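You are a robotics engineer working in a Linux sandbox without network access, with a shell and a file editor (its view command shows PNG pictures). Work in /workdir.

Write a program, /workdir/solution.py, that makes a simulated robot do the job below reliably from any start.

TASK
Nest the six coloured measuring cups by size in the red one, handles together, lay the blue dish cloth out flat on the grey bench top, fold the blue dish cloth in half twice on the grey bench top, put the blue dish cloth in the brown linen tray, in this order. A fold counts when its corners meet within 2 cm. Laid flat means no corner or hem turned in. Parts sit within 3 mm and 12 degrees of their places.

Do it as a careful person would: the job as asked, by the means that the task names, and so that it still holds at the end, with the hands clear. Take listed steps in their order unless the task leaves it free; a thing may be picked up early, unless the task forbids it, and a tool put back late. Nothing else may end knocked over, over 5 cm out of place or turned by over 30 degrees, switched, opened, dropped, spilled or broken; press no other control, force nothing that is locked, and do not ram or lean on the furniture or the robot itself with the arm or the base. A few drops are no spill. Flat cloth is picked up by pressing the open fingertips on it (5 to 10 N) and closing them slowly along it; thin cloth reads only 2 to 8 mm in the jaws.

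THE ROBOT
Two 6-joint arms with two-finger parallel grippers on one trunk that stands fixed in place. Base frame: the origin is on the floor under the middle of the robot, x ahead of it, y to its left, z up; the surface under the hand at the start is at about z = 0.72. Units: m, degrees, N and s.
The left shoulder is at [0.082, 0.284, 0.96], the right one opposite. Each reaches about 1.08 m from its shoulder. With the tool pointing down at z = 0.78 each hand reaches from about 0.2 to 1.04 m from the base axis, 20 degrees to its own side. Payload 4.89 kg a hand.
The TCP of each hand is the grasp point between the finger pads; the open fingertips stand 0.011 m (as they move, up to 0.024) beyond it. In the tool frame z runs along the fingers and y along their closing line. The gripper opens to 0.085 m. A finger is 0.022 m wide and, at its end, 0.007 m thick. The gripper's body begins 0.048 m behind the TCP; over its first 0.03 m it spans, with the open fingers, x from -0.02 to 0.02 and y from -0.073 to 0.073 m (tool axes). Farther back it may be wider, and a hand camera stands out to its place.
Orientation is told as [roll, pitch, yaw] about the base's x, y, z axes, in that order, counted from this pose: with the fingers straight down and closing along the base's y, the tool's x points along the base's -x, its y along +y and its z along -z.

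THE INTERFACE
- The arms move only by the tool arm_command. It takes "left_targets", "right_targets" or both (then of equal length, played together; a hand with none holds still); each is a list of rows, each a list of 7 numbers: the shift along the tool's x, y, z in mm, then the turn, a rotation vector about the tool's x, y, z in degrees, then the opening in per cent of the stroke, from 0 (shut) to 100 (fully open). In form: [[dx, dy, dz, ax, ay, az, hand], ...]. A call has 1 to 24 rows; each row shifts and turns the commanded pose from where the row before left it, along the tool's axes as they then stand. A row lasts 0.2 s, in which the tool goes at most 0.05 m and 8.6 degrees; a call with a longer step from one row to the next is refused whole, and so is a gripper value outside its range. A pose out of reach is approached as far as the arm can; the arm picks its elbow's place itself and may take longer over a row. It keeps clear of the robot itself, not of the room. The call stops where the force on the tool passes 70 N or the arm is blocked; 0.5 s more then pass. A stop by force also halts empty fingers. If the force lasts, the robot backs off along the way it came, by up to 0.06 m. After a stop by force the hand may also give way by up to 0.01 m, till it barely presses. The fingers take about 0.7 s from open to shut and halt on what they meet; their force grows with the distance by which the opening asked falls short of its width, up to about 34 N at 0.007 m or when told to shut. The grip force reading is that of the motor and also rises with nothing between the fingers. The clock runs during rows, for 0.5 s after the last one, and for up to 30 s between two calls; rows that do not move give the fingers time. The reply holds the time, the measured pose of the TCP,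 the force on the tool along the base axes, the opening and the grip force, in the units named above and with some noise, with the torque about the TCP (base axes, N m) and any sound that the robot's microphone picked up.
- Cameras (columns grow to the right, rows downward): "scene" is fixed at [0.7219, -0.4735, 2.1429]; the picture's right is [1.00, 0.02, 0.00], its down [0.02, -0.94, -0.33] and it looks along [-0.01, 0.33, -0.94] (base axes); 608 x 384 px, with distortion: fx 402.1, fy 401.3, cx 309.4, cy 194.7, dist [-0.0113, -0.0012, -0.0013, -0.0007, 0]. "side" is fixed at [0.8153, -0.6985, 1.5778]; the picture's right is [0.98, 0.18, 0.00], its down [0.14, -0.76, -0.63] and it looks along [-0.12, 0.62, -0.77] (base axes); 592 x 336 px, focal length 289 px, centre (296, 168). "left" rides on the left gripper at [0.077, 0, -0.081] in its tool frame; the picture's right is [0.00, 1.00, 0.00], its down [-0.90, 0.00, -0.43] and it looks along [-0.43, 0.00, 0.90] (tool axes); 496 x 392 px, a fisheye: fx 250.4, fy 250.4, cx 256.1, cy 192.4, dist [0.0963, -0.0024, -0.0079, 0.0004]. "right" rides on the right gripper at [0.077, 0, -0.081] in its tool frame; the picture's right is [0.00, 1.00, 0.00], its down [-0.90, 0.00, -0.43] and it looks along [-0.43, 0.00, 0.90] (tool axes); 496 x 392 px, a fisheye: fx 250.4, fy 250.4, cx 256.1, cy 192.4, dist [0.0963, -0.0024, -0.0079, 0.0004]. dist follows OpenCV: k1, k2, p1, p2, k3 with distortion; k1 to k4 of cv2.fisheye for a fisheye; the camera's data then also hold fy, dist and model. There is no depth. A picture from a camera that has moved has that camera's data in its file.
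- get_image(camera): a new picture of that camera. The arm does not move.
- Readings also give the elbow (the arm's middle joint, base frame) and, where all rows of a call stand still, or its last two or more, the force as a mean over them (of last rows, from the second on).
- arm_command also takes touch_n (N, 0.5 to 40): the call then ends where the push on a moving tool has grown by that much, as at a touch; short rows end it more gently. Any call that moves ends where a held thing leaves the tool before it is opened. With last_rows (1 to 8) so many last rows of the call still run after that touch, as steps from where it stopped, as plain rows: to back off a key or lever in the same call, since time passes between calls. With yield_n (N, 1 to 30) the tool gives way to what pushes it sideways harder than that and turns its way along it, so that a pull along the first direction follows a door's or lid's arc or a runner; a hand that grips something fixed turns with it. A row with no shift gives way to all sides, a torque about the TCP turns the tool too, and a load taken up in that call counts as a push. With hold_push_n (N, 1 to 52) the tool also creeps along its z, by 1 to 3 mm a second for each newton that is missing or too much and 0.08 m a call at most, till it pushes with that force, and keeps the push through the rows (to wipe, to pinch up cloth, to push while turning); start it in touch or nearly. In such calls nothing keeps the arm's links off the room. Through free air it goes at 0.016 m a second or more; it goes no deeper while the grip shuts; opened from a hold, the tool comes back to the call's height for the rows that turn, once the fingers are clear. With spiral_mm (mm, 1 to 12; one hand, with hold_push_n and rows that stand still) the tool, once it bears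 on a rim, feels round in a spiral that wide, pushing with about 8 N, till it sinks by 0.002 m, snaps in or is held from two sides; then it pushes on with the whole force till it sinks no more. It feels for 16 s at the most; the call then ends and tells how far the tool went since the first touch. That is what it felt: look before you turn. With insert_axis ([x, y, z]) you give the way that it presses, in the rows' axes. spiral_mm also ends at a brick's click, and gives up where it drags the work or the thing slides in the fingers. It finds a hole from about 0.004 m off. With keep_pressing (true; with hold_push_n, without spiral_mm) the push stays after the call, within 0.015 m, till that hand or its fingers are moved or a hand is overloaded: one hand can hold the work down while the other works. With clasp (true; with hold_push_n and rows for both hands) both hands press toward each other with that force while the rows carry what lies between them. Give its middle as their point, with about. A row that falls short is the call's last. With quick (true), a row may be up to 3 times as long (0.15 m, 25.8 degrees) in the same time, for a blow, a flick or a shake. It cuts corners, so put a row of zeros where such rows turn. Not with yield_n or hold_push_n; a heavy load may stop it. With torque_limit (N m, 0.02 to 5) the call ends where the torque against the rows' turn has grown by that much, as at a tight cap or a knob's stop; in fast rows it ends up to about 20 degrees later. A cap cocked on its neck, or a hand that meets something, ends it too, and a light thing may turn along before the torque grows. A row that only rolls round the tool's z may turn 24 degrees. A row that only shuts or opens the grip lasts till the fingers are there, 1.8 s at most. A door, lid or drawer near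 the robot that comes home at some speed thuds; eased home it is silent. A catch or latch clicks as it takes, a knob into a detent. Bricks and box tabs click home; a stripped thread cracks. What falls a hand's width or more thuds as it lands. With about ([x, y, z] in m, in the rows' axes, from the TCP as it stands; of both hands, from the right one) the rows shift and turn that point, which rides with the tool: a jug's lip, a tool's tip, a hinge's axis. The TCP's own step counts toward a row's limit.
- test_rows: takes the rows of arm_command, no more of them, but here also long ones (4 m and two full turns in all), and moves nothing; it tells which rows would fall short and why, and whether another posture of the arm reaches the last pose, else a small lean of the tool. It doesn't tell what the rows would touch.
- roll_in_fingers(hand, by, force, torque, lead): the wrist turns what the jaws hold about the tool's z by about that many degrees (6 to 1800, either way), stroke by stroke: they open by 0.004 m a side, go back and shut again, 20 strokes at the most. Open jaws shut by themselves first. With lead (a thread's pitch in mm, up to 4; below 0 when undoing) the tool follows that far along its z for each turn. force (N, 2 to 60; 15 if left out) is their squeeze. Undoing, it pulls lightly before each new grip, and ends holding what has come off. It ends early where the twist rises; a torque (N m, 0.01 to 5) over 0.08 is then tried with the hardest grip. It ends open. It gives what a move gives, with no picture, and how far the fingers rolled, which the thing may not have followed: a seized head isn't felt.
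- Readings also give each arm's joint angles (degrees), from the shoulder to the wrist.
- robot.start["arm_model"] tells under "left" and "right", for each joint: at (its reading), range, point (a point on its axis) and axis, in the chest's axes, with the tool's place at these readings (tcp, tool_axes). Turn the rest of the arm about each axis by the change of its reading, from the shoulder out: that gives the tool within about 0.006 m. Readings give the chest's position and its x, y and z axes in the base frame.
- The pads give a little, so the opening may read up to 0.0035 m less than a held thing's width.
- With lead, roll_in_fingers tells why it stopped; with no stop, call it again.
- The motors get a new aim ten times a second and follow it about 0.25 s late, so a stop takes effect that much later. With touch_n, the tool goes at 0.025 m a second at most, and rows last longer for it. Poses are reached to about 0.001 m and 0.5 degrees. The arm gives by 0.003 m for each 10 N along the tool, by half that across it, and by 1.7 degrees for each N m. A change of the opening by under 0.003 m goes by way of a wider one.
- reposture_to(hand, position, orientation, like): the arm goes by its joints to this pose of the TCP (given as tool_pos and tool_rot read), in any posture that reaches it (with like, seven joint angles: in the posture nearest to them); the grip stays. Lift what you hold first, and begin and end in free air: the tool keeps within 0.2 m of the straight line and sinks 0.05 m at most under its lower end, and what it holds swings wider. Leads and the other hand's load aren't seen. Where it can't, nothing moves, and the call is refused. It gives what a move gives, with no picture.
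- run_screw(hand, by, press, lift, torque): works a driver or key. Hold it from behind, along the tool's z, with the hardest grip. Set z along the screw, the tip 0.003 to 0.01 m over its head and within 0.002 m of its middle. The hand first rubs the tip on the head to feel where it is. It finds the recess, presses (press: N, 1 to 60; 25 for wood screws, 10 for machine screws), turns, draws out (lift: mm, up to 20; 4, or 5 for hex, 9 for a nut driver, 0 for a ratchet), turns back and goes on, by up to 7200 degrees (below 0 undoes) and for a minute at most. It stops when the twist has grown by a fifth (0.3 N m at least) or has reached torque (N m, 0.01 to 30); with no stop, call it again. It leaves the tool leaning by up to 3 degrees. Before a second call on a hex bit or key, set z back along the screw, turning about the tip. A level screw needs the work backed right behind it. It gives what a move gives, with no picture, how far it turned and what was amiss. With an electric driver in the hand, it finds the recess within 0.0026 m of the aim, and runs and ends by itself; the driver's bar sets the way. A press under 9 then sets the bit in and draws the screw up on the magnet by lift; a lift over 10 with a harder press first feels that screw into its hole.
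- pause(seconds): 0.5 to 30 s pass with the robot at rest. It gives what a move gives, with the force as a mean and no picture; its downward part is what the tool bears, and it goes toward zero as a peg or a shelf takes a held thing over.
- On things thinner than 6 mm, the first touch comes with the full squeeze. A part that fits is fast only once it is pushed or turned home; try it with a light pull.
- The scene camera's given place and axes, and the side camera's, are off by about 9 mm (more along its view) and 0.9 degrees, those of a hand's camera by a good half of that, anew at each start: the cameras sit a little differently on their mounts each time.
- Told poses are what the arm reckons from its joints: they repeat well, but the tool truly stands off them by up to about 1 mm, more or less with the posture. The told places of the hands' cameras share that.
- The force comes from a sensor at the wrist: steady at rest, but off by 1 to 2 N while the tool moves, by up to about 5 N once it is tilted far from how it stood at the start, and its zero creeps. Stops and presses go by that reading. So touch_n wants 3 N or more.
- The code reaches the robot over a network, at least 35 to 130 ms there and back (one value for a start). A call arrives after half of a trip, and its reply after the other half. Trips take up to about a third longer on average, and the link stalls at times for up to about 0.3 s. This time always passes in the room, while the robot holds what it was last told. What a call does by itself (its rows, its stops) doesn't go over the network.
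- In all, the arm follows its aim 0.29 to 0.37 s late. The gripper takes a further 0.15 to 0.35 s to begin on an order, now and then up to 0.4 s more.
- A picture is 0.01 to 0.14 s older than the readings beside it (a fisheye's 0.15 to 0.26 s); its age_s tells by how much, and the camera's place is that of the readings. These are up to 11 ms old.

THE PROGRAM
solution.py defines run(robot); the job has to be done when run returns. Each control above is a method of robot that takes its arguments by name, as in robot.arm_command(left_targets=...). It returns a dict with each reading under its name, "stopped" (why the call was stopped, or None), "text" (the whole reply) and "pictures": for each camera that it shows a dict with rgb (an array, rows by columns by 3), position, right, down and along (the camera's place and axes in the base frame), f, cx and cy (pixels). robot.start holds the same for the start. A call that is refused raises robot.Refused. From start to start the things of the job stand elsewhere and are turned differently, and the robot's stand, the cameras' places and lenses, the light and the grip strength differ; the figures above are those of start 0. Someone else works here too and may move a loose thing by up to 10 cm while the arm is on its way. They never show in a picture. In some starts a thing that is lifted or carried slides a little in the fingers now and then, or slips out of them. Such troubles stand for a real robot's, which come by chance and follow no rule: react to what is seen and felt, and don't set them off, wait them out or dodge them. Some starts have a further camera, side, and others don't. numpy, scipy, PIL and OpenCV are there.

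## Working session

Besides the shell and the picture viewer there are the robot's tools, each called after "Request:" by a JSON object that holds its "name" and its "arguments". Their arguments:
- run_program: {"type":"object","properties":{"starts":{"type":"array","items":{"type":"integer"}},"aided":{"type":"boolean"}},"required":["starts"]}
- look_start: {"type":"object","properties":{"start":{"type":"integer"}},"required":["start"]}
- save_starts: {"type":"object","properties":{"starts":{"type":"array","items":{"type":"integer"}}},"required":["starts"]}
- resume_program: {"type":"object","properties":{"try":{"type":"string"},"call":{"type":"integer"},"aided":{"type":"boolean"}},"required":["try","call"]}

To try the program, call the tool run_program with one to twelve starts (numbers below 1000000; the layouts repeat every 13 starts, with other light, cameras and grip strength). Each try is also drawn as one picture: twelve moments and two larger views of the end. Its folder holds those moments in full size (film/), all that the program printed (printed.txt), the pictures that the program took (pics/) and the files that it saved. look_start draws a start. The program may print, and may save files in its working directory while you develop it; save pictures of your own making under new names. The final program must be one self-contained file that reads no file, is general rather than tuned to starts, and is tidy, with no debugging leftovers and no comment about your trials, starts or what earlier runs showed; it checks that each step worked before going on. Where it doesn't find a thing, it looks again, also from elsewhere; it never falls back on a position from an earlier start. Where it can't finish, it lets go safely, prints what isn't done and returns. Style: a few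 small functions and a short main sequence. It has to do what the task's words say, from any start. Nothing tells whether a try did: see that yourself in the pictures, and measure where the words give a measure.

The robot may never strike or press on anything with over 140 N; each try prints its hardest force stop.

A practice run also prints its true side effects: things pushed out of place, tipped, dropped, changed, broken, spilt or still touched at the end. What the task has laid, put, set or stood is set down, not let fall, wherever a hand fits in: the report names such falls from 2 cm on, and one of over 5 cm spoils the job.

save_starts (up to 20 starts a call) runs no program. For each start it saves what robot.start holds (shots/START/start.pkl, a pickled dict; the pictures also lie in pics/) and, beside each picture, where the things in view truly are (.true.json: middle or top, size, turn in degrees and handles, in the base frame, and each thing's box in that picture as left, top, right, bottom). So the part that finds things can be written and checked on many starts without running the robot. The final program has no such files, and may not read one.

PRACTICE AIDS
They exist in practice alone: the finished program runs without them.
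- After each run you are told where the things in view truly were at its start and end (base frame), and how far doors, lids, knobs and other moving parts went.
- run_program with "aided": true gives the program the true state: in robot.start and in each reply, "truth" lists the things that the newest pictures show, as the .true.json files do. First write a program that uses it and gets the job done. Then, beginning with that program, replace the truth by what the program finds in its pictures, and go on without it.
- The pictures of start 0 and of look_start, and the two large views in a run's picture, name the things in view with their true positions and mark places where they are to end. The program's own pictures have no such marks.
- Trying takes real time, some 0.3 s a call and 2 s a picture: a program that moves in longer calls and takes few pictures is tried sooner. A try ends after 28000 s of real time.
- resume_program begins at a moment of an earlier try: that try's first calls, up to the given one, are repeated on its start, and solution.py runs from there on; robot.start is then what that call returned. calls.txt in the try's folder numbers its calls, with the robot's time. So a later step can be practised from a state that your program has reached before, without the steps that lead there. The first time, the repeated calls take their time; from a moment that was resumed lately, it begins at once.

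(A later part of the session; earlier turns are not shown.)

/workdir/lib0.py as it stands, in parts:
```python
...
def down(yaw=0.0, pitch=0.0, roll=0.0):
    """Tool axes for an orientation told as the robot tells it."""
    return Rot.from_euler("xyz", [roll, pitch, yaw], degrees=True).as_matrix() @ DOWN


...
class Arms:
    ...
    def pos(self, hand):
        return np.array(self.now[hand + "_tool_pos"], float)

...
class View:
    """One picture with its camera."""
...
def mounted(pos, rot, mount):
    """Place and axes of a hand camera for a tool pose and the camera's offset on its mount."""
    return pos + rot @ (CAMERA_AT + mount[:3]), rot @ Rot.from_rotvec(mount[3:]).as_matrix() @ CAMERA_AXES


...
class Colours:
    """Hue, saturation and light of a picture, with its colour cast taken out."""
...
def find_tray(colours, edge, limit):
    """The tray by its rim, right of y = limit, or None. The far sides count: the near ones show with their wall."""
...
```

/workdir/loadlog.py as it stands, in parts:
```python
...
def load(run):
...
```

```bash
cd /workdir; cat lay.py | head -20; python lay.py | head -24; cat src/cup_do.py
```

```text
import json,glob
from lib0 import *
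def layout(n):
    t=json.load(open(glob.glob('shots/%d/pics/*scene.true.json'%n)[0])); t=t if isinstance(t,list) else t.get('things',t)
    g=lambda name:[x for x in t if x['name']==name][0]
    b=Bench.__new__(Bench); b.edge=g('grey bench top')['top'][0]-0.345; tr=g('linen tray'); bo=g('drying board')
    b.tray=Tray(np.array(tr['top']),wrap(4*tr['yaw'])/4); b.board=np.array([bo['centre'][0],bo['centre'][1]-0.125,0.72])
    b.nest=[Cup('red', b.board + [0.03, 0.047, 0.088], turn(UP, 90))]
    return b
if __name__=='__main__':
  for n in range(13):
    b=layout(n); way=b.tray.yaw-90; S=level(b.tray.middle-0.265*heading(way))+0.725*UP
    lean=next((a for a in range(0,70,2) for r in [turn(heading(way+90),-a)@down(way)] if reaches('left',tip_pose(S,r,STROKE),r)),None)
    print(n,'e %.3f lane %.3f board %.3f half %.3f'%(b.edge,b.lane,b.board[1],b.board[1]-b.lane),'tray',(b.tray.middle[:2]-[b.edge,b.lane]).round(3),'yaw %d'%b.tray.yaw,'S',S[:2].round(3),(S[:2]-[b.edge,b.lane]).round(3),'left lean',lean, 'dist %.2f'%np.hypot(*(S-ARM_BASE['left'])[:2]))
0 e 0.544 lane -0.035 board 0.170 half 0.205 tray [ 0.274 -0.339] yaw 15 S [ 0.749 -0.118] [ 0.205 -0.083] left lean 0 dist 0.87
1 e 0.444 lane -0.070 board 0.170 half 0.239 tray [ 0.274 -0.35 ] yaw 0 S [ 0.718 -0.154] [ 0.274 -0.084] left lean 0 dist 0.87
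2 e 0.444 lane 0.071 board 0.270 half 0.199 tray [ 0.305 -0.344] yaw 23 S [ 0.645 -0.029] [ 0.201 -0.1  ] left lean 0 dist 0.74
3 e 0.494 lane 0.021 board 0.220 half 0.199 tray [ 0.223 -0.319] yaw 5 S [ 0.694 -0.034] [ 0.2   -0.055] left lean 0 dist 0.78
4 e 0.544 lane -0.024 board 0.170 half 0.194 tray [ 0.34  -0.322] yaw -11 S [ 0.935 -0.086] [ 0.391 -0.062] left lean None dist 1.01
5 e 0.544 lane -0.055 board 0.170 half 0.225 tray [ 0.288 -0.379] yaw -38 S [ 0.995 -0.225] [ 0.451 -0.17 ] left lean None dist 1.14
6 e 0.394 lane 0.010 board 0.220 half 0.210 tray [ 0.197 -0.356] yaw 25 S [ 0.479 -0.106] [ 0.085 -0.116] left lean 0 dist 0.67
7 e 0.394 lane -0.002 board 0.220 half 0.222 tray [ 0.318 -0.356] yaw -15 S [ 0.781 -0.102] [ 0.387 -0.1  ] left lean 0 dist 0.89
8 e 0.444 lane -0.043 board 0.170 half 0.213 tray [ 0.284 -0.347] yaw 15 S [ 0.659 -0.134] [ 0.215 -0.091] left lean 0 dist 0.82
9 e 0.444 lane -0.029 board 0.170 half 0.199 tray [ 0.204 -0.328] yaw 11 S [ 0.597 -0.097] [ 0.153 -0.068] left lean 0 dist 0.75
10 e 0.544 lane -0.058 board 0.170 half 0.228 tray [ 0.252 -0.369] yaw 20 S [ 0.705 -0.178] [ 0.161 -0.12 ] left lean 0 dist 0.88
11 e 0.544 lane -0.051 board 0.170 half 0.221 tray [ 0.326 -0.372] yaw -31 S [ 1.006 -0.196] [ 0.462 -0.145] left lean None dist 1.13
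12 e 0.444 lane -0.036 board 0.170 half 0.206 tray [ 0.283 -0.358] yaw -34 S [ 0.875 -0.174] [ 0.431 -0.139] left lean None dist 1.01


GRIP_DEPTH = 0.013                     # how far the fingertips reach down a cup's side
ABOVE_CUPS = 0.11                      # what is this high over the bench passes over all cups
SEARCH = [(-0.07, 0), (-0.16, 0.12), (-0.16, -0.16), (0.1, 0.12), (0.1, -0.16), (-0.1, -0.42)]


def rim_grip(cup, spin, lean):
    """The tool pose that holds a cup across its rim."""
    rot = cup.axes @ turn(UP, spin) @ turn([0, 1, 0], lean) @ DOWN
    return cup.rim + (GRIP_DEPTH - tip_reach(2 * CUPS[cup.name].radius)) * rot[:, 2], rot


def tipping_axis(cup):
    """The level axis about which a cup has fallen over."""
    return unit(np.cross(UP, cup.axes[:, 2]) if tilt_of(cup) < 140 else level(cup.axes[:, 0]))


def waist_grip(cup, side, lean):
    """The tool pose that holds a fallen cup by its waist, leaning toward its mouth."""
    across = tipping_axis(cup)
    along = turn(across, lean) @ -UP
    waist = cup.rim - CUP_HEIGHT / 2 * cup.axes[:, 2]
    return (waist + (0.009 - tip_reach(2 * CUPS[cup.name].radius)) * along,
            np.stack([np.cross(side * across, along), side * across, along], axis=1))


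def cup_gap(cup):
    return min(2 * CUPS[cup.name].radius + 0.014, STROKE)


def finger_points(pos, rot, gap):
    """Points on the outside of both fingers, from their tips back to the gripper's body."""
    tip = tip_reach(gap)
    shape = [(gap / 2, tip), (gap / 2 + 0.008, tip), (gap / 2 + 0.014, tip - 0.02), (gap / 2 + 0.03, tip - 0.05)]
    return pos + np.array([[x, side * y, z] for x in (-0.011, 0, 0.011) for side in (1, -1) for y, z in shape]) @ rot.T


def cup_distance(cups, points):
    """How far each point is from the nearest of these cups."""
    distances = []
    for cup in cups:
        x, y, z = ((points - cup.rim) @ cup.axes).T
        distances.append(np.max([np.hypot(x, y) - CUPS[cup.name].radius, z, -CUP_HEIGHT - z], axis=0))
        distances.append(np.max([np.abs(y) - HANDLE[1], x - HANDLE[0], -x, z, -HANDLE[2] - z], axis=0))
    return np.min(distances, axis=0)


def strain(pose, cup, neighbours):
    """Zero if the left hand reaches this grip on a cup and is clear of the bench and the other cups."""
    pos, rot = pose
    balls = pos + HAND_BALLS[2:, :3] @ rot.T
    room = np.r_[np.minimum(cup_distance(neighbours, balls), balls[:, 2] - lowest(cup)) - HAND_BALLS[2:, 3],
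                 cup_distance(neighbours, finger_points(pos, rot, cup_gap(cup)))]
    beyond = max(stretch("left", p, rot) for p in (pos, pos - 0.04 * rot[:, 2])) - FULL_STRETCH
    wound = abs(wrist_roll("left", pos, rot)) - FULL_ROLL + 6
    return 400 * max(0.012 - room.min(), 0) + 500 * max(beyond, 0) + 3 * max(wound, 0)


def choose_grip(cup, neighbours, nest):
    """The spin and lean of the rim grip that suits best, both here and over the nest."""
    def cost(grip):
        here, over = rim_grip(cup, *grip), cup._replace(rim=nest.rim + 0.05 * UP, axes=nest.axes)
        return (abs(grip[0]) / 40 + abs(grip[1]) / 15 + 2 * here[1][2, 2] ** 3
                + strain(here, cup, neighbours) + strain(rim_grip(over, *grip), over, neighbours))

    spins = [flip + spin for flip in (0, 180) for spin in (-35, -18, 0, 18, 35)]
    return min(itertools.product(spins, range(-30, 31, 6)), key=cost)


def bare_spots(colours, bench):
    """The places near the cups that lie farthest from any change of colour."""
    x, y = np.meshgrid(np.arange(bench.edge, bench.edge + 0.4, 0.004), np.arange(-0.3, 0.25, 0.004) + bench.cups[1])
    grid = np.stack([x, y, np.full(x.shape, BENCH_Z + 0.006)], axis=-1)
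    tint = colours.vivid[..., None] * np.stack([np.cos(np.radians(colours.hue)), np.sin(np.radians(colours.hue))], axis=-1)
    layers = colours.view.sample(grid, np.dstack([tint, 1 - colours.black]).astype(np.float32))
    change = cv2.morphologyEx(cv2.blur(layers, (3, 3)), cv2.MORPH_GRADIENT, np.ones((5, 5))).max(axis=2)
    room = ndimage.distance_transform_edt(np.pad((change < 0.15) & (layers[..., 2] > 0.5), 1))[1:-1, 1:-1][::5, ::5]
    return grid[::5, ::5][room >= min(11, 0.9 * room.max())]


class Nester:
    """Nests the cups with the left hand."""

    def __init__(self, rig, bench):
        self.rig, self.bench = rig, bench
        self.cups, self.nest, self.held = {}, ["red"], None     # held is a cup in the tool's frame

    def pose(self):
        return self.rig.pos("left"), self.rig.rot("left")

    def in_hand(self):
        pos, rot = self.pose()
        return self.held._replace(rim=pos + rot @ self.held.rim, axes=rot @ self.held.axes)

    def hold(self, cup):
        pos, rot = self.pose()
        self.held = cup._replace(rim=(cup.rim - pos) @ rot, axes=rot.T @ cup.axes)

    def holding(self):
        return abs(self.rig.width("left") - 2 * CUPS[self.held.name].radius + 0.002) < 0.005

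    def pose_for(self, rim, axes):
        """The tool pose that brings the held cup to this place."""
        rot = axes @ self.held.axes.T
        return rim - rot @ self.held.rim, rot

    def neighbours(self, name):
        return [cup for cup in self.cups.values() if cup.name != name]

    def colours(self, view):
        """A picture's colours; the cup in the hand is measured anew and then blanked out."""
        colours = Colours(view)
        if self.held:
            cup = refine_cup(colours, self.in_hand(), (16, 12, 8, 5, 3, 2))
            say('held', cup.fit, (cup.rim - self.in_hand().rim) * 1000, tilt_of(cup))
            if cup.fit > 0.4:
                self.hold(cup)
            colours.black[silhouette(view, self.in_hand()) > 0] = 1
        return colours

    def find(self, colours, name):
        """Notes a cup's pose if the picture shows it."""
        depth = self.nest.index(name) if name in self.nest else 0
        cup = find_cup(colours, name, BENCH_Z + NEST_STEP * (depth + bool(depth)), depth > 0)
        report(self.rig, colours, name, cup)
        if cup and cup.fit > 0.5:
            self.cups[name] = cup
            return cup

    def search(self, name):
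        """Looks over the bench from several places till the cup shows; notes the loose cups on the way."""
        for shift in SEARCH:
            colours = self.colours(self.rig.look("left", self.bench.cups + [*shift, 0], 0.42))
            wanted = [name] if self.held else [n for n in CUPS if n == name or n not in self.nest]
            if name in [n for n in wanted if self.find(colours, n)]:
                return self.cups[name]
        raise Stuck(f"the {name} cup is nowhere in sight")

    def inspect(self, name):
        """A cup's pose from a close look; with a cup in the hand the look goes past that one."""
        cup = self.cups.get(name)
        for _ in range(6):
            aim = cup or self.search(name)
            yaw = bearing(aim.axes[:, 0])
            target = aim.rim + 0.11 * heading(yaw + 90) * bool(self.held)
            cup = self.find(self.colours(self.rig.look("left", target, 0.22 + 0.04 * bool(self.held), yaw)), name)
            if cup and np.linalg.norm(cup.rim - aim.rim) < 0.03:
                return cup
        raise Stuck(f"the {name} cup can't be made out")

    def rise(self):
        """Takes the hand, and what it holds, up over all cups."""
        pos, rot = self.pose()
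        low = lowest(self.in_hand()) if self.held else pos[2] - 0.04
        up = pos + max(BENCH_Z + ABOVE_CUPS - low, 0) * UP
        self.rig.move({"left": [(pos + 0.3 * (up - pos), None, None), (up, leaned("left", up, rot), None)]}, step=0.025)

    def carry(self, rim, axes):
        """Takes the held cup across at its height, then down to this place; tells whether it is still held."""
        pos, rot = self.pose_for(rim, axes)
        over = level(pos) + max(pos[2], self.rig.pos("left")[2]) * UP
        self.rig.move({"left": [(over, leaned("left", over, rot), None), (pos, rot, None)] + STILL * 2}, step=0.035)
        return self.holding()

    def take(self, cup, grip):
        """Grips a cup after a last look at it and lifts it; tells whether the hand has it."""
        rig, (pos, rot) = self.rig, grip(cup)
        rig.go("left", pos - 0.09 * rot[:, 2], leaned("left", pos - 0.09 * rot[:, 2], rot), cup_gap(cup))
        for _ in range(3):
            rig.move({"left": [(pos - 0.035 * rot[:, 2] * (1 + (tilt_of(cup) > 50)), rot, None)] + STILL * 2})
            colours = Colours(rig.view("left"))
            cup = refine_cup(colours, cup, (12, 8, 5, 3, 2))
            report(rig, colours, cup.name, cup)
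            if cup.fit < 0.45:
                return False
            aimed, (pos, rot) = pos, grip(cup)
            if np.linalg.norm(pos - aimed) < 0.006:
                break
        rig.go("left", pos - 0.02 * rot[:, 2] * (1 + (tilt_of(cup) > 50)), rot)
        if rig.go("left", pos, step=0.005, touch_n=4) or np.linalg.norm(rig.pos("left") - pos) > 0.003:
            say('blocked', rig.now['stopped'], rig.pos('left') - pos)
            return False
        rig.go("left", gap=0.0)
        self.hold(cup)
        say('width', rig.width('left'), rig.force('left'))
        if self.holding():
            self.rise()
        return self.holding()

    def release(self):
        """Opens the fingers and draws them back, then up."""
        pos, rot = self.pose()
        gap = min(self.rig.width("left") + 0.016, STROKE)
        self.rig.move({"left": [(None, None, gap), *STILL, (pos - 0.04 * rot[:, 2], None, None)]}, step=0.02)
        self.held = None
        self.rise()
        self.rig.go("left", gap=STROKE)

    def set_down(self, place):
        """Lowers the held cup at a place till it touches."""
        if self.carry(place.rim + 0.025 * UP, place.axes):
            self.rig.go("left", self.rig.pos("left") - 0.04 * UP, step=0.005, touch_n=3)
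            self.cups[place.name] = self.in_hand()

    def stand_up(self, cup):
        """Sets a fallen cup down on a bare spot: a quarter turn more upright, or else where the hand can do that."""
        neighbours, quarter = self.neighbours(cup.name), min(tilt_of(cup), 94)
        spots = bare_spots(Colours(self.rig.look("left", self.bench.cups - [0.06, 0, 0], 0.45)), self.bench)

        def cost(option):
            side, lean, righting = option
            after = cup._replace(axes=turn(tipping_axis(cup), -righting) @ cup.axes)
            pos, rot = waist_grip(cup, side, lean)
            balls = (pos - cup.rim + HAND_BALLS[:, :3] @ rot.T) @ cup.axes @ after.axes.T + cup.rim
            low = (balls[2:, 2] - HAND_BALLS[2:, 3]).min() - lowest(after)
            return strain((pos, rot), cup, neighbours) + 400 * max(0.012 - low, 0) + 3 * (righting == 0) + abs(lean - righting / 2) / 40

        side, lean, righting = min(itertools.product((1, -1), range(-30, 61, 5), (quarter, 0)), key=cost)
        say('stand', side, lean, righting, cost((side, lean, righting)), len(spots))
        if not self.take(cup, lambda seen: waist_grip(seen, side, lean)):
            return
        axes = turn(tipping_axis(cup), -righting) @ cup.axes
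        places = [cup._replace(rim=spot + CUP_HEIGHT / 2 * level(turn(UP, yaw) @ axes[:, 2]), axes=turn(UP, yaw) @ axes)
                  for spot in spots[::1 + len(spots) // 40] for yaw in range(0, 360, 20)]
        places = [place._replace(rim=place.rim + (BENCH_Z + 0.006 - lowest(place)) * UP) for place in places]

        def crowding(place):
            regrip = waist_grip(place, 1, 45) if tilt_of(place) > 50 else rim_grip(place, 0, 0)
            room = cup_distance(neighbours, np.vstack(cup_parts(place))).min()
            return (strain(self.pose_for(place.rim, place.axes), place, neighbours) + strain(regrip, place, neighbours)
                    + 100 * max(0.04 - room, 0))

        place = min(places, key=crowding)
        say('place', place.rim, bearing(place.axes[:, 0]), crowding(place))
        self.rig.go("left", self.rig.pos("left") + 0.04 * UP, leaned("left", self.rig.pos("left") + 0.04 * UP, self.pose()[1]))
        self.set_down(place)

    def align(self):
        """Brings the held cup over the nest, handle over handle; gives the nest's top cup, or None if the cup is lost."""
        name = self.nest[-1]
        for _ in range(6):
            known = self.cups[name]
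            if not self.carry(known.rim + (CUP_HEIGHT + 0.02) * UP, turn(UP, bearing(known.axes[:, 0]))):
                return None
            colours = self.colours(self.rig.view("left"))
            top = refine_cup(colours, known, (10, 6, 4, 3, 2), upright=True, turning=False)
            report(self.rig, colours, name, top)
            if top.fit < 0.45 or np.linalg.norm(level(top.rim - known.rim)) > 0.005:
                self.rise()
                self.inspect(name)
            elif np.linalg.norm(level(top.rim - self.in_hand().rim)) < 0.005 and tilt_of(self.in_hand()) < 5:
                self.cups[name] = top
                return top

    def insert(self):
        """Lowers the held cup into the nest till the fingertips are just over it; tells whether it got there."""
        for _ in range(3):
            try:
                top = self.align()
            except Stuck:
                top = None
            if top is None:
                return False
            pos, rot = self.pose_for(top.rim, top.axes)
            pos = pos + max(top.rim[2] + 0.002 - finger_points(pos, rot, self.rig.width("left"))[:, 2].min(), 0.006) * UP
            self.rig.go("left", level(pos) + (self.rig.pos("left")[2] - 0.012) * UP, rot)
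            s = self.rig.go("left", pos, step=0.005, touch_n=4)
            say('insert', s, (self.rig.pos('left') - pos) * 1000, self.rig.force('left'))
            if self.rig.pos("left")[2] < pos[2] + 0.008:
                return True
            self.rise()
        return False

    def seated(self, name):
        """Whether a close look shows the cup down in the nest, with its handle on the others."""
        top = self.cups[self.nest[-1]]
        expected = top._replace(name=name, rim=top.rim + NEST_STEP * UP, nested=True)
        colours = Colours(self.rig.look("left", expected.rim, 0.17, bearing(top.axes[:, 0])))
        cup = refine_cup(colours, expected, (6, 4, 3, 2))
        report(self.rig, colours, name, cup)
        say('seated', (cup.rim - expected.rim) * 1000, tilt_of(cup), wrap(bearing(cup.axes[:, 0]) - bearing(top.axes[:, 0])))
        if cup.fit > 0.45 and np.linalg.norm(cup.rim - expected.rim) < 0.006 and cup.axes[:, 0] @ top.axes[:, 0] > 0.99:
            self.cups[name] = cup._replace(axes=top.axes)
            return True
        return False

    def add(self, name):
        """Puts a cup into the nest, however often it has to be picked up for that."""
        for _ in range(8):
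            cup, lowered = self.inspect(name), False
            if tilt_of(cup) > 50:
                self.stand_up(cup)
            else:
                grip = choose_grip(cup, self.neighbours(name), self.cups[self.nest[-1]])
                say('grip', name, grip)
                if self.take(cup, lambda seen: rim_grip(seen, *grip)) and not (lowered := self.insert()) and self.holding():
                    self.set_down(cup)
            say('TRY', name, lowered, self.rig.now['time_s'], self.rig.width('left'))
            self.release()
            if lowered and self.seated(name):
                return self.nest.append(name)
        raise Stuck(f"the {name} cup isn't nested")


def nest_cups(rig, bench):
    nester = Nester(rig, bench)
    nester.inspect("red")
    for name in list(CUPS)[1:]:
        nester.add(name)
    bench.nest = list(nester.cups.values())
```

```bash
cd /workdir; cat src/calib.py src/cup_see.py; cat lint.py mock.py ed.py
```

```text
CAMERA_AT = np.array([0.077, 0.0, -0.081])
CAMERA_AXES = Rot.from_euler("xz", [-25.5, 90], degrees=True).as_matrix()
PAD_EDGES = [((11, 44.6, 8.9), (11, 48.6, 8.9), (0, 0, -1), 4),       # ends (mm, tool frame), inward, points
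             ((6, 42.75, 11.1), (-6, 42.75, 11.1), (0, 1, 0), 6),
             ((-9.6, 42.6, 4), (-9.7, 42.6, -20), (1, 0, 0), 10),
             ((11, 50, 7.5), (11, 50, 5.5), (0, -1, 0), 3)]


def mounted(pos, rot, mount):
    """Place and axes of a hand camera for a tool pose and the camera's offset on its mount."""
    return pos + rot @ (CAMERA_AT + mount[:3]), rot @ Rot.from_rotvec(mount[3:]).as_matrix() @ CAMERA_AXES


def value_at(image, uv):
    return ndimage.map_coordinates(image, [uv[..., 1], uv[..., 0]], order=1, mode="nearest")


def pad_outline():
    """Points on the outline of the open finger pads, with the directions along it and into the pad."""
    points, along, inward = [], [], []
    for side in (np.array([1, 1, 1]), np.array([1, -1, 1])):
        for a, b, inside, count in PAD_EDGES:
            points.append(np.linspace(a, b, count) * side / 1000)
            along.append(np.tile(unit(np.subtract(b, a)) * side, (count, 1)))
            inward.append(np.tile(inside * side, (count, 1)))
    return np.vstack(points), np.vstack(along), np.vstack(inward)


def edge_normals(view, points, along, inward):
    """Pixels of outline points, and the picture directions that lead outward across the outline."""
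    uv = view.pixels(points)
    tangent = view.pixels(points + 1e-4 * along) - uv
    normal = tangent[:, ::-1] * [1, -1] / np.maximum(np.linalg.norm(tangent, axis=1, keepdims=True), 1e-12)
    inside = view.pixels(points + 1e-4 * inward) - uv
    return uv, -normal * np.sign(np.sum(normal * inside, axis=1, keepdims=True))


def find_mount(picture):
    """A hand camera's offset on its mount (shift, turn) from where the open fingers show, and the misfit."""
    view = View(picture)
    light = cv2.GaussianBlur(view.rgb.max(axis=2).astype(np.float32), (0, 0), 0.8)
    pads = pad_outline()

    def outline(mount):
        view.pos, view.axes = mounted(np.zeros(3), np.eye(3), mount)
        return edge_normals(view, *pads)

    def contrast(mount):
        uv, normal = outline(mount)
        ratio = (value_at(light, uv + 2.5 * normal) + 5) / (value_at(light, uv - 2.5 * normal) + 5)
        return np.log(ratio).clip(-1, 0.7).sum()

    span = np.arange(-0.012, 0.0121, 0.0015)
    mount = max((np.array([x, y, 1.4 * z, 0, 0, 0]) for x in span for y in span for z in span[::2]), key=contrast)
    steps = np.arange(-4, 4.1, 0.25)
    for _ in range(4):
        uv, normal = outline(mount)
        slope = np.gradient(value_at(light, uv[:, None] + steps[:, None] * normal[:, None]), axis=1)
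        slope = np.maximum(slope - 0.5 * slope.max(axis=1, keepdims=True), 1e-9)
        seen = uv + normal * (slope @ steps / slope.sum(axis=1))[:, None]
        mount, left = solve(lambda m: np.sum((outline(m)[0] - seen) * normal, axis=1), mount, 0.4,
                            prior=(np.zeros(6), np.repeat([80.0, 100.0], 3)))
    return mount, np.mean(np.abs(left))


Kind = namedtuple("Kind", "radius hue spread vivid pale")   # least saturation: as a rule, and under glare
CUPS = {"red": Kind(0.043, 4, 15, 0.42, 0.22), "orange": Kind(0.039, 31, 15, 0.68, 0.48),
        "yellow": Kind(0.035, 59, 14, 0.58, 0.26), "green": Kind(0.031, 110, 34, 0.3, 0.15),
        "blue": Kind(0.027, 220, 28, 0.3, 0.18), "purple": Kind(0.023, 284, 36, 0.19, 0.11)}
CUP_HEIGHT, WALL, TAPER, NEST_STEP = 0.056, 0.003, 0.004, 0.004
HANDLE = np.array([0.098, 0.009, 0.003])               # reach from the cup's axis, half width, thickness
Cup = namedtuple("Cup", "name rim axes nested fit", defaults=(False, 0))   # axes: x along the handle, z out of the mouth
ROUND = np.stack([heading(a) for a in np.arange(3.75, 360, 7.5)])


def ramp(x, width):
    return np.clip(x / width + 0.5, 0, 1)


class Colours:
    """Hue, saturation and light of a picture, with its colour cast taken out."""

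    def __init__(self, view):
        self.view = view
        self.rgb = cv2.GaussianBlur(view.rgb.astype(np.float32), (0, 0), 0.7) + 6
        self.light = np.log(self.rgb).mean(axis=2)
        tint = np.log(self.rgb) - self.light[..., None]
        pale = (np.abs(tint).max(axis=2) < 0.2) & (self.light > np.median(self.light) - 0.5)
        red, green, blue = np.moveaxis(tint - (np.median(tint[pale], axis=0) if pale.any() else 0), 2, 0)
        chroma = red - (green + blue) / 2 + 0.866j * (green - blue)
        self.hue, self.vivid = np.angle(chroma, deg=True), np.abs(chroma)
        self.black = ramp(np.percentile(self.light, 80) - 0.6 - self.light, 0.2) * ramp(0.25 - self.vivid, 0.1)
        self.like = functools.cache(self.like)

    def like(self, hue, spread, vivid):
        return ramp(spread - np.abs(wrap(self.hue - hue)), spread / 2) * ramp(self.vivid - vivid, vivid / 2)

    def own(self, kind):
        return self.like(kind.hue, kind.spread, kind.vivid)

    def tinge(self, kind):
        return self.like(kind.hue, kind.spread, kind.pale)


def cup_parts(cup):
    """Points that span the cup's body, and its handle."""
    ring = ROUND[::2] * CUPS[cup.name].radius
    foot = ring if cup.nested else ring - TAPER * ROUND[::2] - CUP_HEIGHT * UP
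    tab = np.array([[x, y, z] for x in (ring[0, 0], HANDLE[0]) for y in (-HANDLE[1], HANDLE[1]) for z in (0, -HANDLE[2])])
    return [cup.rim + part @ cup.axes.T for part in (np.vstack([ring, foot]), tab)]


def silhouette(view, cup, shrink=1):
    """A picture with 1 on the cup's body and 2 on its handle."""
    canvas = np.zeros(np.array(view.rgb.shape[:2]) // shrink, np.uint8)
    for label, part in enumerate(cup_parts(cup), 1):
        cv2.fillConvexPoly(canvas, cv2.convexHull((view.pixels(part) * 8 / shrink).astype(np.int32)), label, shift=3)
    return canvas


def cup_outline(cup, eye):
    """The cup's edges as seen from the eye, in its own frame: points, ways along and into it, and which are the mouth's."""
    radius = CUPS[cup.name].radius
    eye = (eye - cup.rim) @ cup.axes
    cone = radius + TAPER * eye[2] / CUP_HEIGHT
    front, tangent = ROUND @ eye > cone, np.cross(UP, ROUND)
    rim = (~front if eye[2] > 0 else front) & ((ROUND[:, 0] < 0) | (np.abs(ROUND[:, 1]) * radius > HANDLE[1] + 0.002))
    foot = (front if eye[2] > -CUP_HEIGHT else ~front) & (not cup.nested)
    edges = [(radius * way, along, -way, 0) for way, along in zip(ROUND[rim], tangent[rim])]
    edges += [((radius - TAPER) * way - CUP_HEIGHT * UP, along, -way * (eye[2] < -CUP_HEIGHT) + UP * (way @ eye > cone), 0)
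              for way, along in zip(ROUND[foot], tangent[foot])]
    if eye[2] > 0:
        edges += [((radius - WALL) * way, along, way, 1) for way, along in zip(ROUND, tangent)]
    for side in (1, -1):
        if np.hypot(*eye[:2]) > 1.1 * abs(cone) and not cup.nested:
            way = heading(bearing(eye) + side * np.degrees(np.arccos(cone / np.hypot(*eye[:2]))))
            slant = TAPER * way + CUP_HEIGHT * UP
            edges += [(radius * way - t * slant, unit(slant), -way, 0) for t in np.linspace(0.15, 0.85, 5)]
        low = HANDLE[2] * ((side * eye[1] > HANDLE[1]) == (eye[2] > 0))
        edges += [([x, side * HANDLE[1], -low], [1, 0, 0], [0, -side, 0], 0)
                  for x in np.linspace(radius + 0.008, HANDLE[0] - 0.004, 7)]
        low = HANDLE[2] * ((eye[0] > HANDLE[0]) == (eye[2] > 0))
        edges += [([HANDLE[0], side * y, -low], [0, 1, 0], [-1, 0, 0], 0) for y in (0.002, 0.005)]
    return [np.array(column, float) for column in zip(*edges)]


def moved(cup, x):
    return cup._replace(rim=cup.rim + x[:3], axes=Rot.from_rotvec(x[3:6]).as_matrix() @ cup.axes)


def find_edges(colours, kind, uv, normal, mouth, span):
    """How far along each normal the cup's edge shows, and how clear it is."""
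    steps = np.arange(-span - 2, span + 2.1, 0.5)
    places = uv[:, None] + steps[:, None] * normal[:, None]
    line = np.stack([value_at(colours.rgb[..., c], places) for c in range(3)])
    slopes = 4 * np.gradient(line, axis=2)[..., 4:-4] / (line[..., :-8] + line[..., 8:]).mean(axis=0)
    own, tinge = value_at(colours.own(kind), places), value_at(colours.tinge(kind), places)
    outer = np.linalg.norm(slopes, axis=0) * tinge[:, :-8] * (1 - own[:, 8:]) * (1.4 - tinge[:, 8:])
    inner = np.maximum(-slopes.mean(axis=0), 0) * 1.7 * np.maximum(tinge[:, :-8], tinge[:, 8:])
    steps, clear = steps[4:-4], np.where(mouth[:, None] > 0, inner, outer) * (1 - value_at(colours.black, places)[:, 8:])
    peak = steps[np.argmax(np.sqrt(clear) * np.exp(-0.5 * (steps / span) ** 2), axis=1)]
    near = np.abs(steps - peak[:, None]) <= 1.5
    plain = np.gradient(line, axis=2)[..., 4:-4]
    plain = np.where(mouth[:, None] > 0, -plain.mean(axis=0), np.linalg.norm(plain, axis=0) * (clear > 0.3 * clear.max(axis=1, keepdims=True, where=near, initial=0))) * near
    top = np.maximum(plain - 0.6 * plain.max(axis=1, keepdims=True), 1e-9 * near)
    return top @ steps / top.sum(axis=1), np.clip((clear * near).max(axis=1) / 0.06, 0, 1)


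def lowest(cup):
    return min(part[:, 2].min() for part in cup_parts(cup._replace(nested=False)))


def refine_cup(colours, cup, spans=(8, 5, 3, 2), floor=None, upright=False, turning=True):
    """The cup's pose fitted to the edges near it; fit is the share of its outline that the picture bears out."""
    view = colours.view
    blind = cv2.dilate((colours.black > 0.5).astype(np.float32), np.ones((3, 3)))
    blind[[0, 1, -2, -1]] = blind[:, [0, 1, -2, -1]] = 1
    for span in spans:
        points, along, inward, mouth = cup_outline(cup, view.pos)
        uv, normal = edge_normals(view, cup.rim + points @ cup.axes.T, along @ cup.axes.T, inward @ cup.axes.T)
        off, clear = find_edges(colours, CUPS[cup.name], uv, normal, mouth, span)
        shown = value_at(blind, uv + normal * 2) + value_at(blind, uv) < 0.5

        def misfit(x):
            trial = moved(cup, x)
            shift = np.sum((view.pixels(trial.rim + points @ trial.axes.T) - uv) * normal, axis=1)
            return (shift + x[6 + mouth.astype(int)] - off) * clear * shown

        expected, weights = np.zeros(8), np.array([30, 30, 30, 8, 8, 3 if turning else 1e4, 3, 3.0])
        if floor is not None:
            expected[2], weights[2] = floor + 0.006 - lowest(cup), 200
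        if upright:
            expected[3:5], weights[3:5] = np.cross(cup.axes[:, 2], UP)[:2], 1e3
        x, left = solve(misfit, np.zeros(8), 0.25 * span, (expected, weights), rounds=3)
        cup = moved(cup, x)
    return cup._replace(fit=np.sum(clear * shown * (np.abs(left) < 0.9)) / max(shown.sum(), 30))


@functools.cache
def cup_postures():
    """The ways in which a cup may rest, as groups of axes: upright, leaning a little or far, lying, upside down."""
    ways = range(0, 360, 45)
    groups = [[(0, 0)], [(20, way) for way in ways], [(40, way) for way in ways], [(86, 77)], [(86, -77)],
              [(86, way) for way in (130, 180, 230)], [(180, 0)]]
    return [[turn(UP, yaw) @ turn(heading(way + 90), tilt) for yaw in range(0, 360, 15 if len(leans) > 1 else 5)
             for tilt, way in leans] for leans in groups]


def cup_blobs(colours, name, floor):
    """Patches of a cup's colour that are about its size: each one's mask, thickest pixel and thickness."""
    view, kind = colours.view, CUPS[name]
    mask = cv2.morphologyEx((colours.own(kind) > 0.5).astype(np.uint8), cv2.MORPH_OPEN, np.ones((2, 2)))
    labels, _ = ndimage.label(cv2.dilate(mask, np.ones((3, 3))))
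    for label in 1 + np.argsort(-np.bincount(labels[mask > 0])[1:])[:4]:
        blob = mask * (labels == label)
        near = view.on_plane(np.argwhere(blob).mean(axis=0)[::-1], floor + CUP_HEIGHT)
        size = kind.radius * view.focal[0] / np.linalg.norm(near - view.pos)
        if blob.sum() > 0.8 * size ** 2:
            pad = int(size) + 1
            grown = ndimage.binary_fill_holes(ndimage.distance_transform_edt(np.pad(blob, pad) == 0) < size / 2)
            closed = ndimage.distance_transform_edt(grown)[pad:-pad, pad:-pad]
            if 0.6 < closed.max() / size - 0.5 < 1.6:
                yield closed > size / 2, np.argwhere(closed > 0.93 * closed.max()).mean(axis=0)[::-1], size


def find_cup(colours, name, floor, nested=False):
    """Searches the whole picture for a cup; gives the best fit, or None."""
    view, found = colours.view, []
    for blob, middle, size in cup_blobs(colours, name, floor):
        shrink = int(max(1, size // 10))
        rows, cols = np.array(blob.shape) // shrink * shrink
        seen, known, tinge = (a[:rows:shrink, :cols:shrink] for a in (blob, colours.black < 0.5, colours.tinge(CUPS[name])))

        def overlap(cup):
            parts = silhouette(view, cup, shrink)
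            handle = tinge[(parts == 2) & known]
            return (np.count_nonzero(parts * seen) / np.count_nonzero((parts * known) | seen)
                    + 0.3 * (handle.sum() + 2) / (len(handle) + 5))

        def placed(axes):
            inside = CUP_HEIGHT / 2 * (1 - 0.8 * axes[2, 2]) * axes[:, 2]
            return Cup(name, view.on_plane(middle, floor + 0.006 - lowest(Cup(name, inside, axes))) + inside, axes, nested)

        spans = np.maximum(size * np.array([0.3, 0.2, 0.15, 0.1, 0.05, 0]), 2).round()
        for k, group in enumerate(cup_postures()[:1 if nested else None]):
            cup = refine_cup(colours, max(map(placed, group), key=overlap), spans, floor, upright=k == 0)
            found.append((cup.fit + overlap(cup) + 0.1 * cup.axes[2, 2] + 0.06 * (k == 0), cup))
    return max(found, key=lambda entry: entry[0])[1] if found else None


def tilt_of(cup):
    return np.degrees(np.arccos(np.clip(cup.axes[2, 2], -1, 1)))
"""duplicate top-level names in CORE+main; undefined globals in solution.py"""
import ast,collections,builtins,symtable,sys
t=ast.parse(open('lib0.py').read()+open('src/main.py').read()); names=[]
for n in t.body:
    if isinstance(n,(ast.FunctionDef,ast.ClassDef)): names.append(n.name)
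    if isinstance(n,ast.Assign): names+=[x.id for g in n.targets for x in ast.walk(g) if isinstance(x,ast.Name)]
d=[k for k,v in collections.Counter(names).items() if v>1]
if d: print('DUPLICATES',d)
src=open('solution.py').read(); top=symtable.symtable(src,'s','exec'); have={s.get_name() for s in top.get_symbols() if s.is_assigned() or s.is_imported() or s.is_namespace()}|set(dir(builtins)); used=set()
def walk(tb):
    for s in tb.get_symbols():
        if s.is_referenced() and (s.is_global() or tb is top):
            used.add(s.get_name())
            if s.get_name() not in have: print('UNDEFINED',s.get_name(),'in',tb.get_name())
    for c in tb.get_children(): walk(c)
walk(top)
u=[n for n in names if n not in used and n!='run']
if u: print('unused',u)
dbg={n.name for n in ast.parse(open('src/dbg.py').read()).body if isinstance(n,ast.FunctionDef)}&set(names)
if dbg: print('CLASH with dbg',dbg)
"""Kinematic smoke test: mock.py START [flat] -- runs solution.py on a fake robot with a planar picture of the start."""
import sys, os, pickle, json, glob, runpy
sys.path.insert(0, '/workdir')
from lib0 import *
n = int(sys.argv[1]); mode = sys.argv[2] if len(sys.argv) > 2 else 'heap'
S = pickle.load(open(f'/workdir/shots/{n}/start.pkl', 'rb'))
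T = {}
for f in glob.glob(f'/workdir/shots/{n}/pics/*.true.json'):
    for t in json.load(open(f))['things']: T[t['name']] = t
class Refused(Exception): pass
class Mock:
    Refused = Refused
    def __init__(s):
        s.start = dict(S, mock=True); s.start['truth'] = list(T.values()); s.now = {k: v for k, v in S.items() if k != 'pictures'}; s.calls = 0
        s.pose = {h: [np.array(S[h + '_tool_pos']), down(*np.array(S[h + '_tool_rot'])[::-1])] for h in HANDS}
    def reply(s, **k):
        s.calls += 1
        if s.calls > 1500: raise SystemExit('too many calls')
        for h in HANDS:
            s.now[h + '_tool_pos'] = s.pose[h][0].tolist(); s.now[h + '_tool_rot'] = Rot.from_matrix(s.pose[h][1] @ DOWN).as_euler('xyz', degrees=True).tolist()
        return {**s.now, 'stopped': None, 'text': '', 'pictures': {}, 'truth': s.start['truth'], **k}
    def arm_command(s, left_targets=None, right_targets=None, quick=False, **k):
        assert set(k) <= {'touch_n', 'hold_push_n', 'last_rows', 'yield_n', 'spiral_mm', 'keep_pressing', 'about', 'insert_axis'}, k
        R = {h: r for h, r in zip(HANDS, (left_targets, right_targets)) if r is not None}
        assert len({len(r) for r in R.values()}) == 1 and 1 <= len(next(iter(R.values()))) <= 24
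        json.dumps(R); json.dumps(k)
        for i in range(len(next(iter(R.values())))):
            for h, rows in R.items():
                r = np.array(rows[i]); f = 3 if quick else 1
                assert np.linalg.norm(r[:3]) <= 50 * f and np.linalg.norm(r[3:6]) <= 8.6 * f and 0 <= r[6] <= 100, r
                p, m = s.pose[h]; s.pose[h] = [p + m @ r[:3] / 1000, m @ Rot.from_rotvec(r[3:6], degrees=True).as_matrix()]
                s.now[h + '_finger_gap'] = max(r[6] / 100 * 0.0852, 0.002)
                j = list(s.now[h + '_joint angles']); j[-1] -= OUTWARD[h] * r[5]; s.now[h + '_joint angles'] = j
                if abs(j[-1]) > 178 and False or abs(wrist_roll(h, *s.pose[h])) > 175: print('roll', s.calls, h)
                if stretch(h, *s.pose[h]) > 0.815: print('reach', s.calls, h, s.pose[h][0].round(3), round(stretch(h, *s.pose[h]), 3))
            if room_between(s.pose) < 0: print('crowd', s.calls, round(room_between(s.pose), 3), [s.pose[h][0].round(2) for h in HANDS])
            s.now['time_s'] += 0.2
        s.now['time_s'] += 0.6
        return s.reply()
    def pause(s, seconds): return s.reply()
    def get_image(s, camera):
        p = dict(S['pictures'][camera])
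        if camera in HANDS:
            mount = find_mount(p)[0] if camera not in MOUNT else MOUNT[camera]; MOUNT[camera] = mount
            v = View(p); v.pos, v.axes = mounted(*s.pose[camera], mount)
            h, w = v.rgb.shape[:2]; pts = v.on_plane(np.stack(np.meshgrid(np.arange(w), np.arange(h)), -1), 0.73)
            im = View(S['pictures']['side' if 'side' in S['pictures'] else 'scene']).sample(pts)
            if mode == 'flat':
                c = np.array(T['blue dish cloth']['centre']); u = (pts - c) @ heading(3) + SIDE / 2; t = (pts - c) @ heading(93) + SIDE / 2
                inside = (u > 0) & (u < SIDE) & (t > 0) & (t < SIDE); b = stripes(t)[..., None]
                im[inside] = (b * [48, 79, 130] + (1 - b) * 150)[inside]
            p['rgb'] = im
        return {'pictures': {camera: p}, 'truth': s.start['truth']}
MOUNT = {}
os.makedirs('/tmp/mock', exist_ok=True); os.chdir('/tmp/mock'); os.system('rm -f /tmp/mock/*')
m = Mock(); runpy.run_path('/workdir/solution.py')['run'](m); print('calls', m.calls, 'time', round(m.now['time_s']))
def sub(f,a,b):
    s=open(f).read(); assert s.count(a)==1,(f,s.count(a),a); open(f,'w').write(s.replace(a,b))
def swap(f,start,end,new):
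    s=open(f).read(); a=s.index(start); b=s.index(end,a+1) if end else len(s); open(f,'w').write(s[:a]+new+s[b:])
```

```bash
cd /workdir; mkdir -p old/v1 && cp src/*.py old/v1/; cat loadlog.py; cat > t19.py <<'EOF'
from lib0 import *
from loadlog import load
L=load('runs/051_start208')
mount=[e[2]['mount'] for e in L if e[1]=='right' and 'mount' in e[2]][0][0]
for i in (2,8,9,10,14):
    tag,cam,r=L[i]; v=View(r['pictures'][cam]); ro,pi,ya=r['right_tool_rot']
    v.pos,v.axes=mounted(np.array(r['right_tool_pos']),down(ya,pi,ro),mount)
    t=find_tray(Colours(v),0.544,0.07)
    print(i,tag,v.pos.round(3),t and ((t.middle-[0.818,-0.374,0.725]).round(4),round(t.yaw-15,1)))
EOF
python t19.py
```

```text
import pickle
def load(run):
    out=[]
    with open((run if '/' in run else 'runs/'+run)+'/log.pkl','rb') as f:
        while True:
            try: e=pickle.load(f)
            except EOFError: return out
            if isinstance(e,list): return e
            out.append(e)
2 view [ 0.687 -0.061  1.217] (array([-0.0031,  0.0038,  0.    ]), -0.1)
8 over [ 0.926 -0.266  1.014] (array([0.0024, 0.0045, 0.    ]), -0.2)
9 x-30 [ 0.928 -0.268  0.976] (array([0.0027, 0.004 , 0.    ]), -0.1)
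10 x40 [ 0.842 -0.29   0.964] (array([0.0001, 0.004 , 0.    ]), -0.2)
14 view [ 0.766 -0.372  1.219] (array([-0.0023, -0.    ,  0.    ]), -0.2)
```

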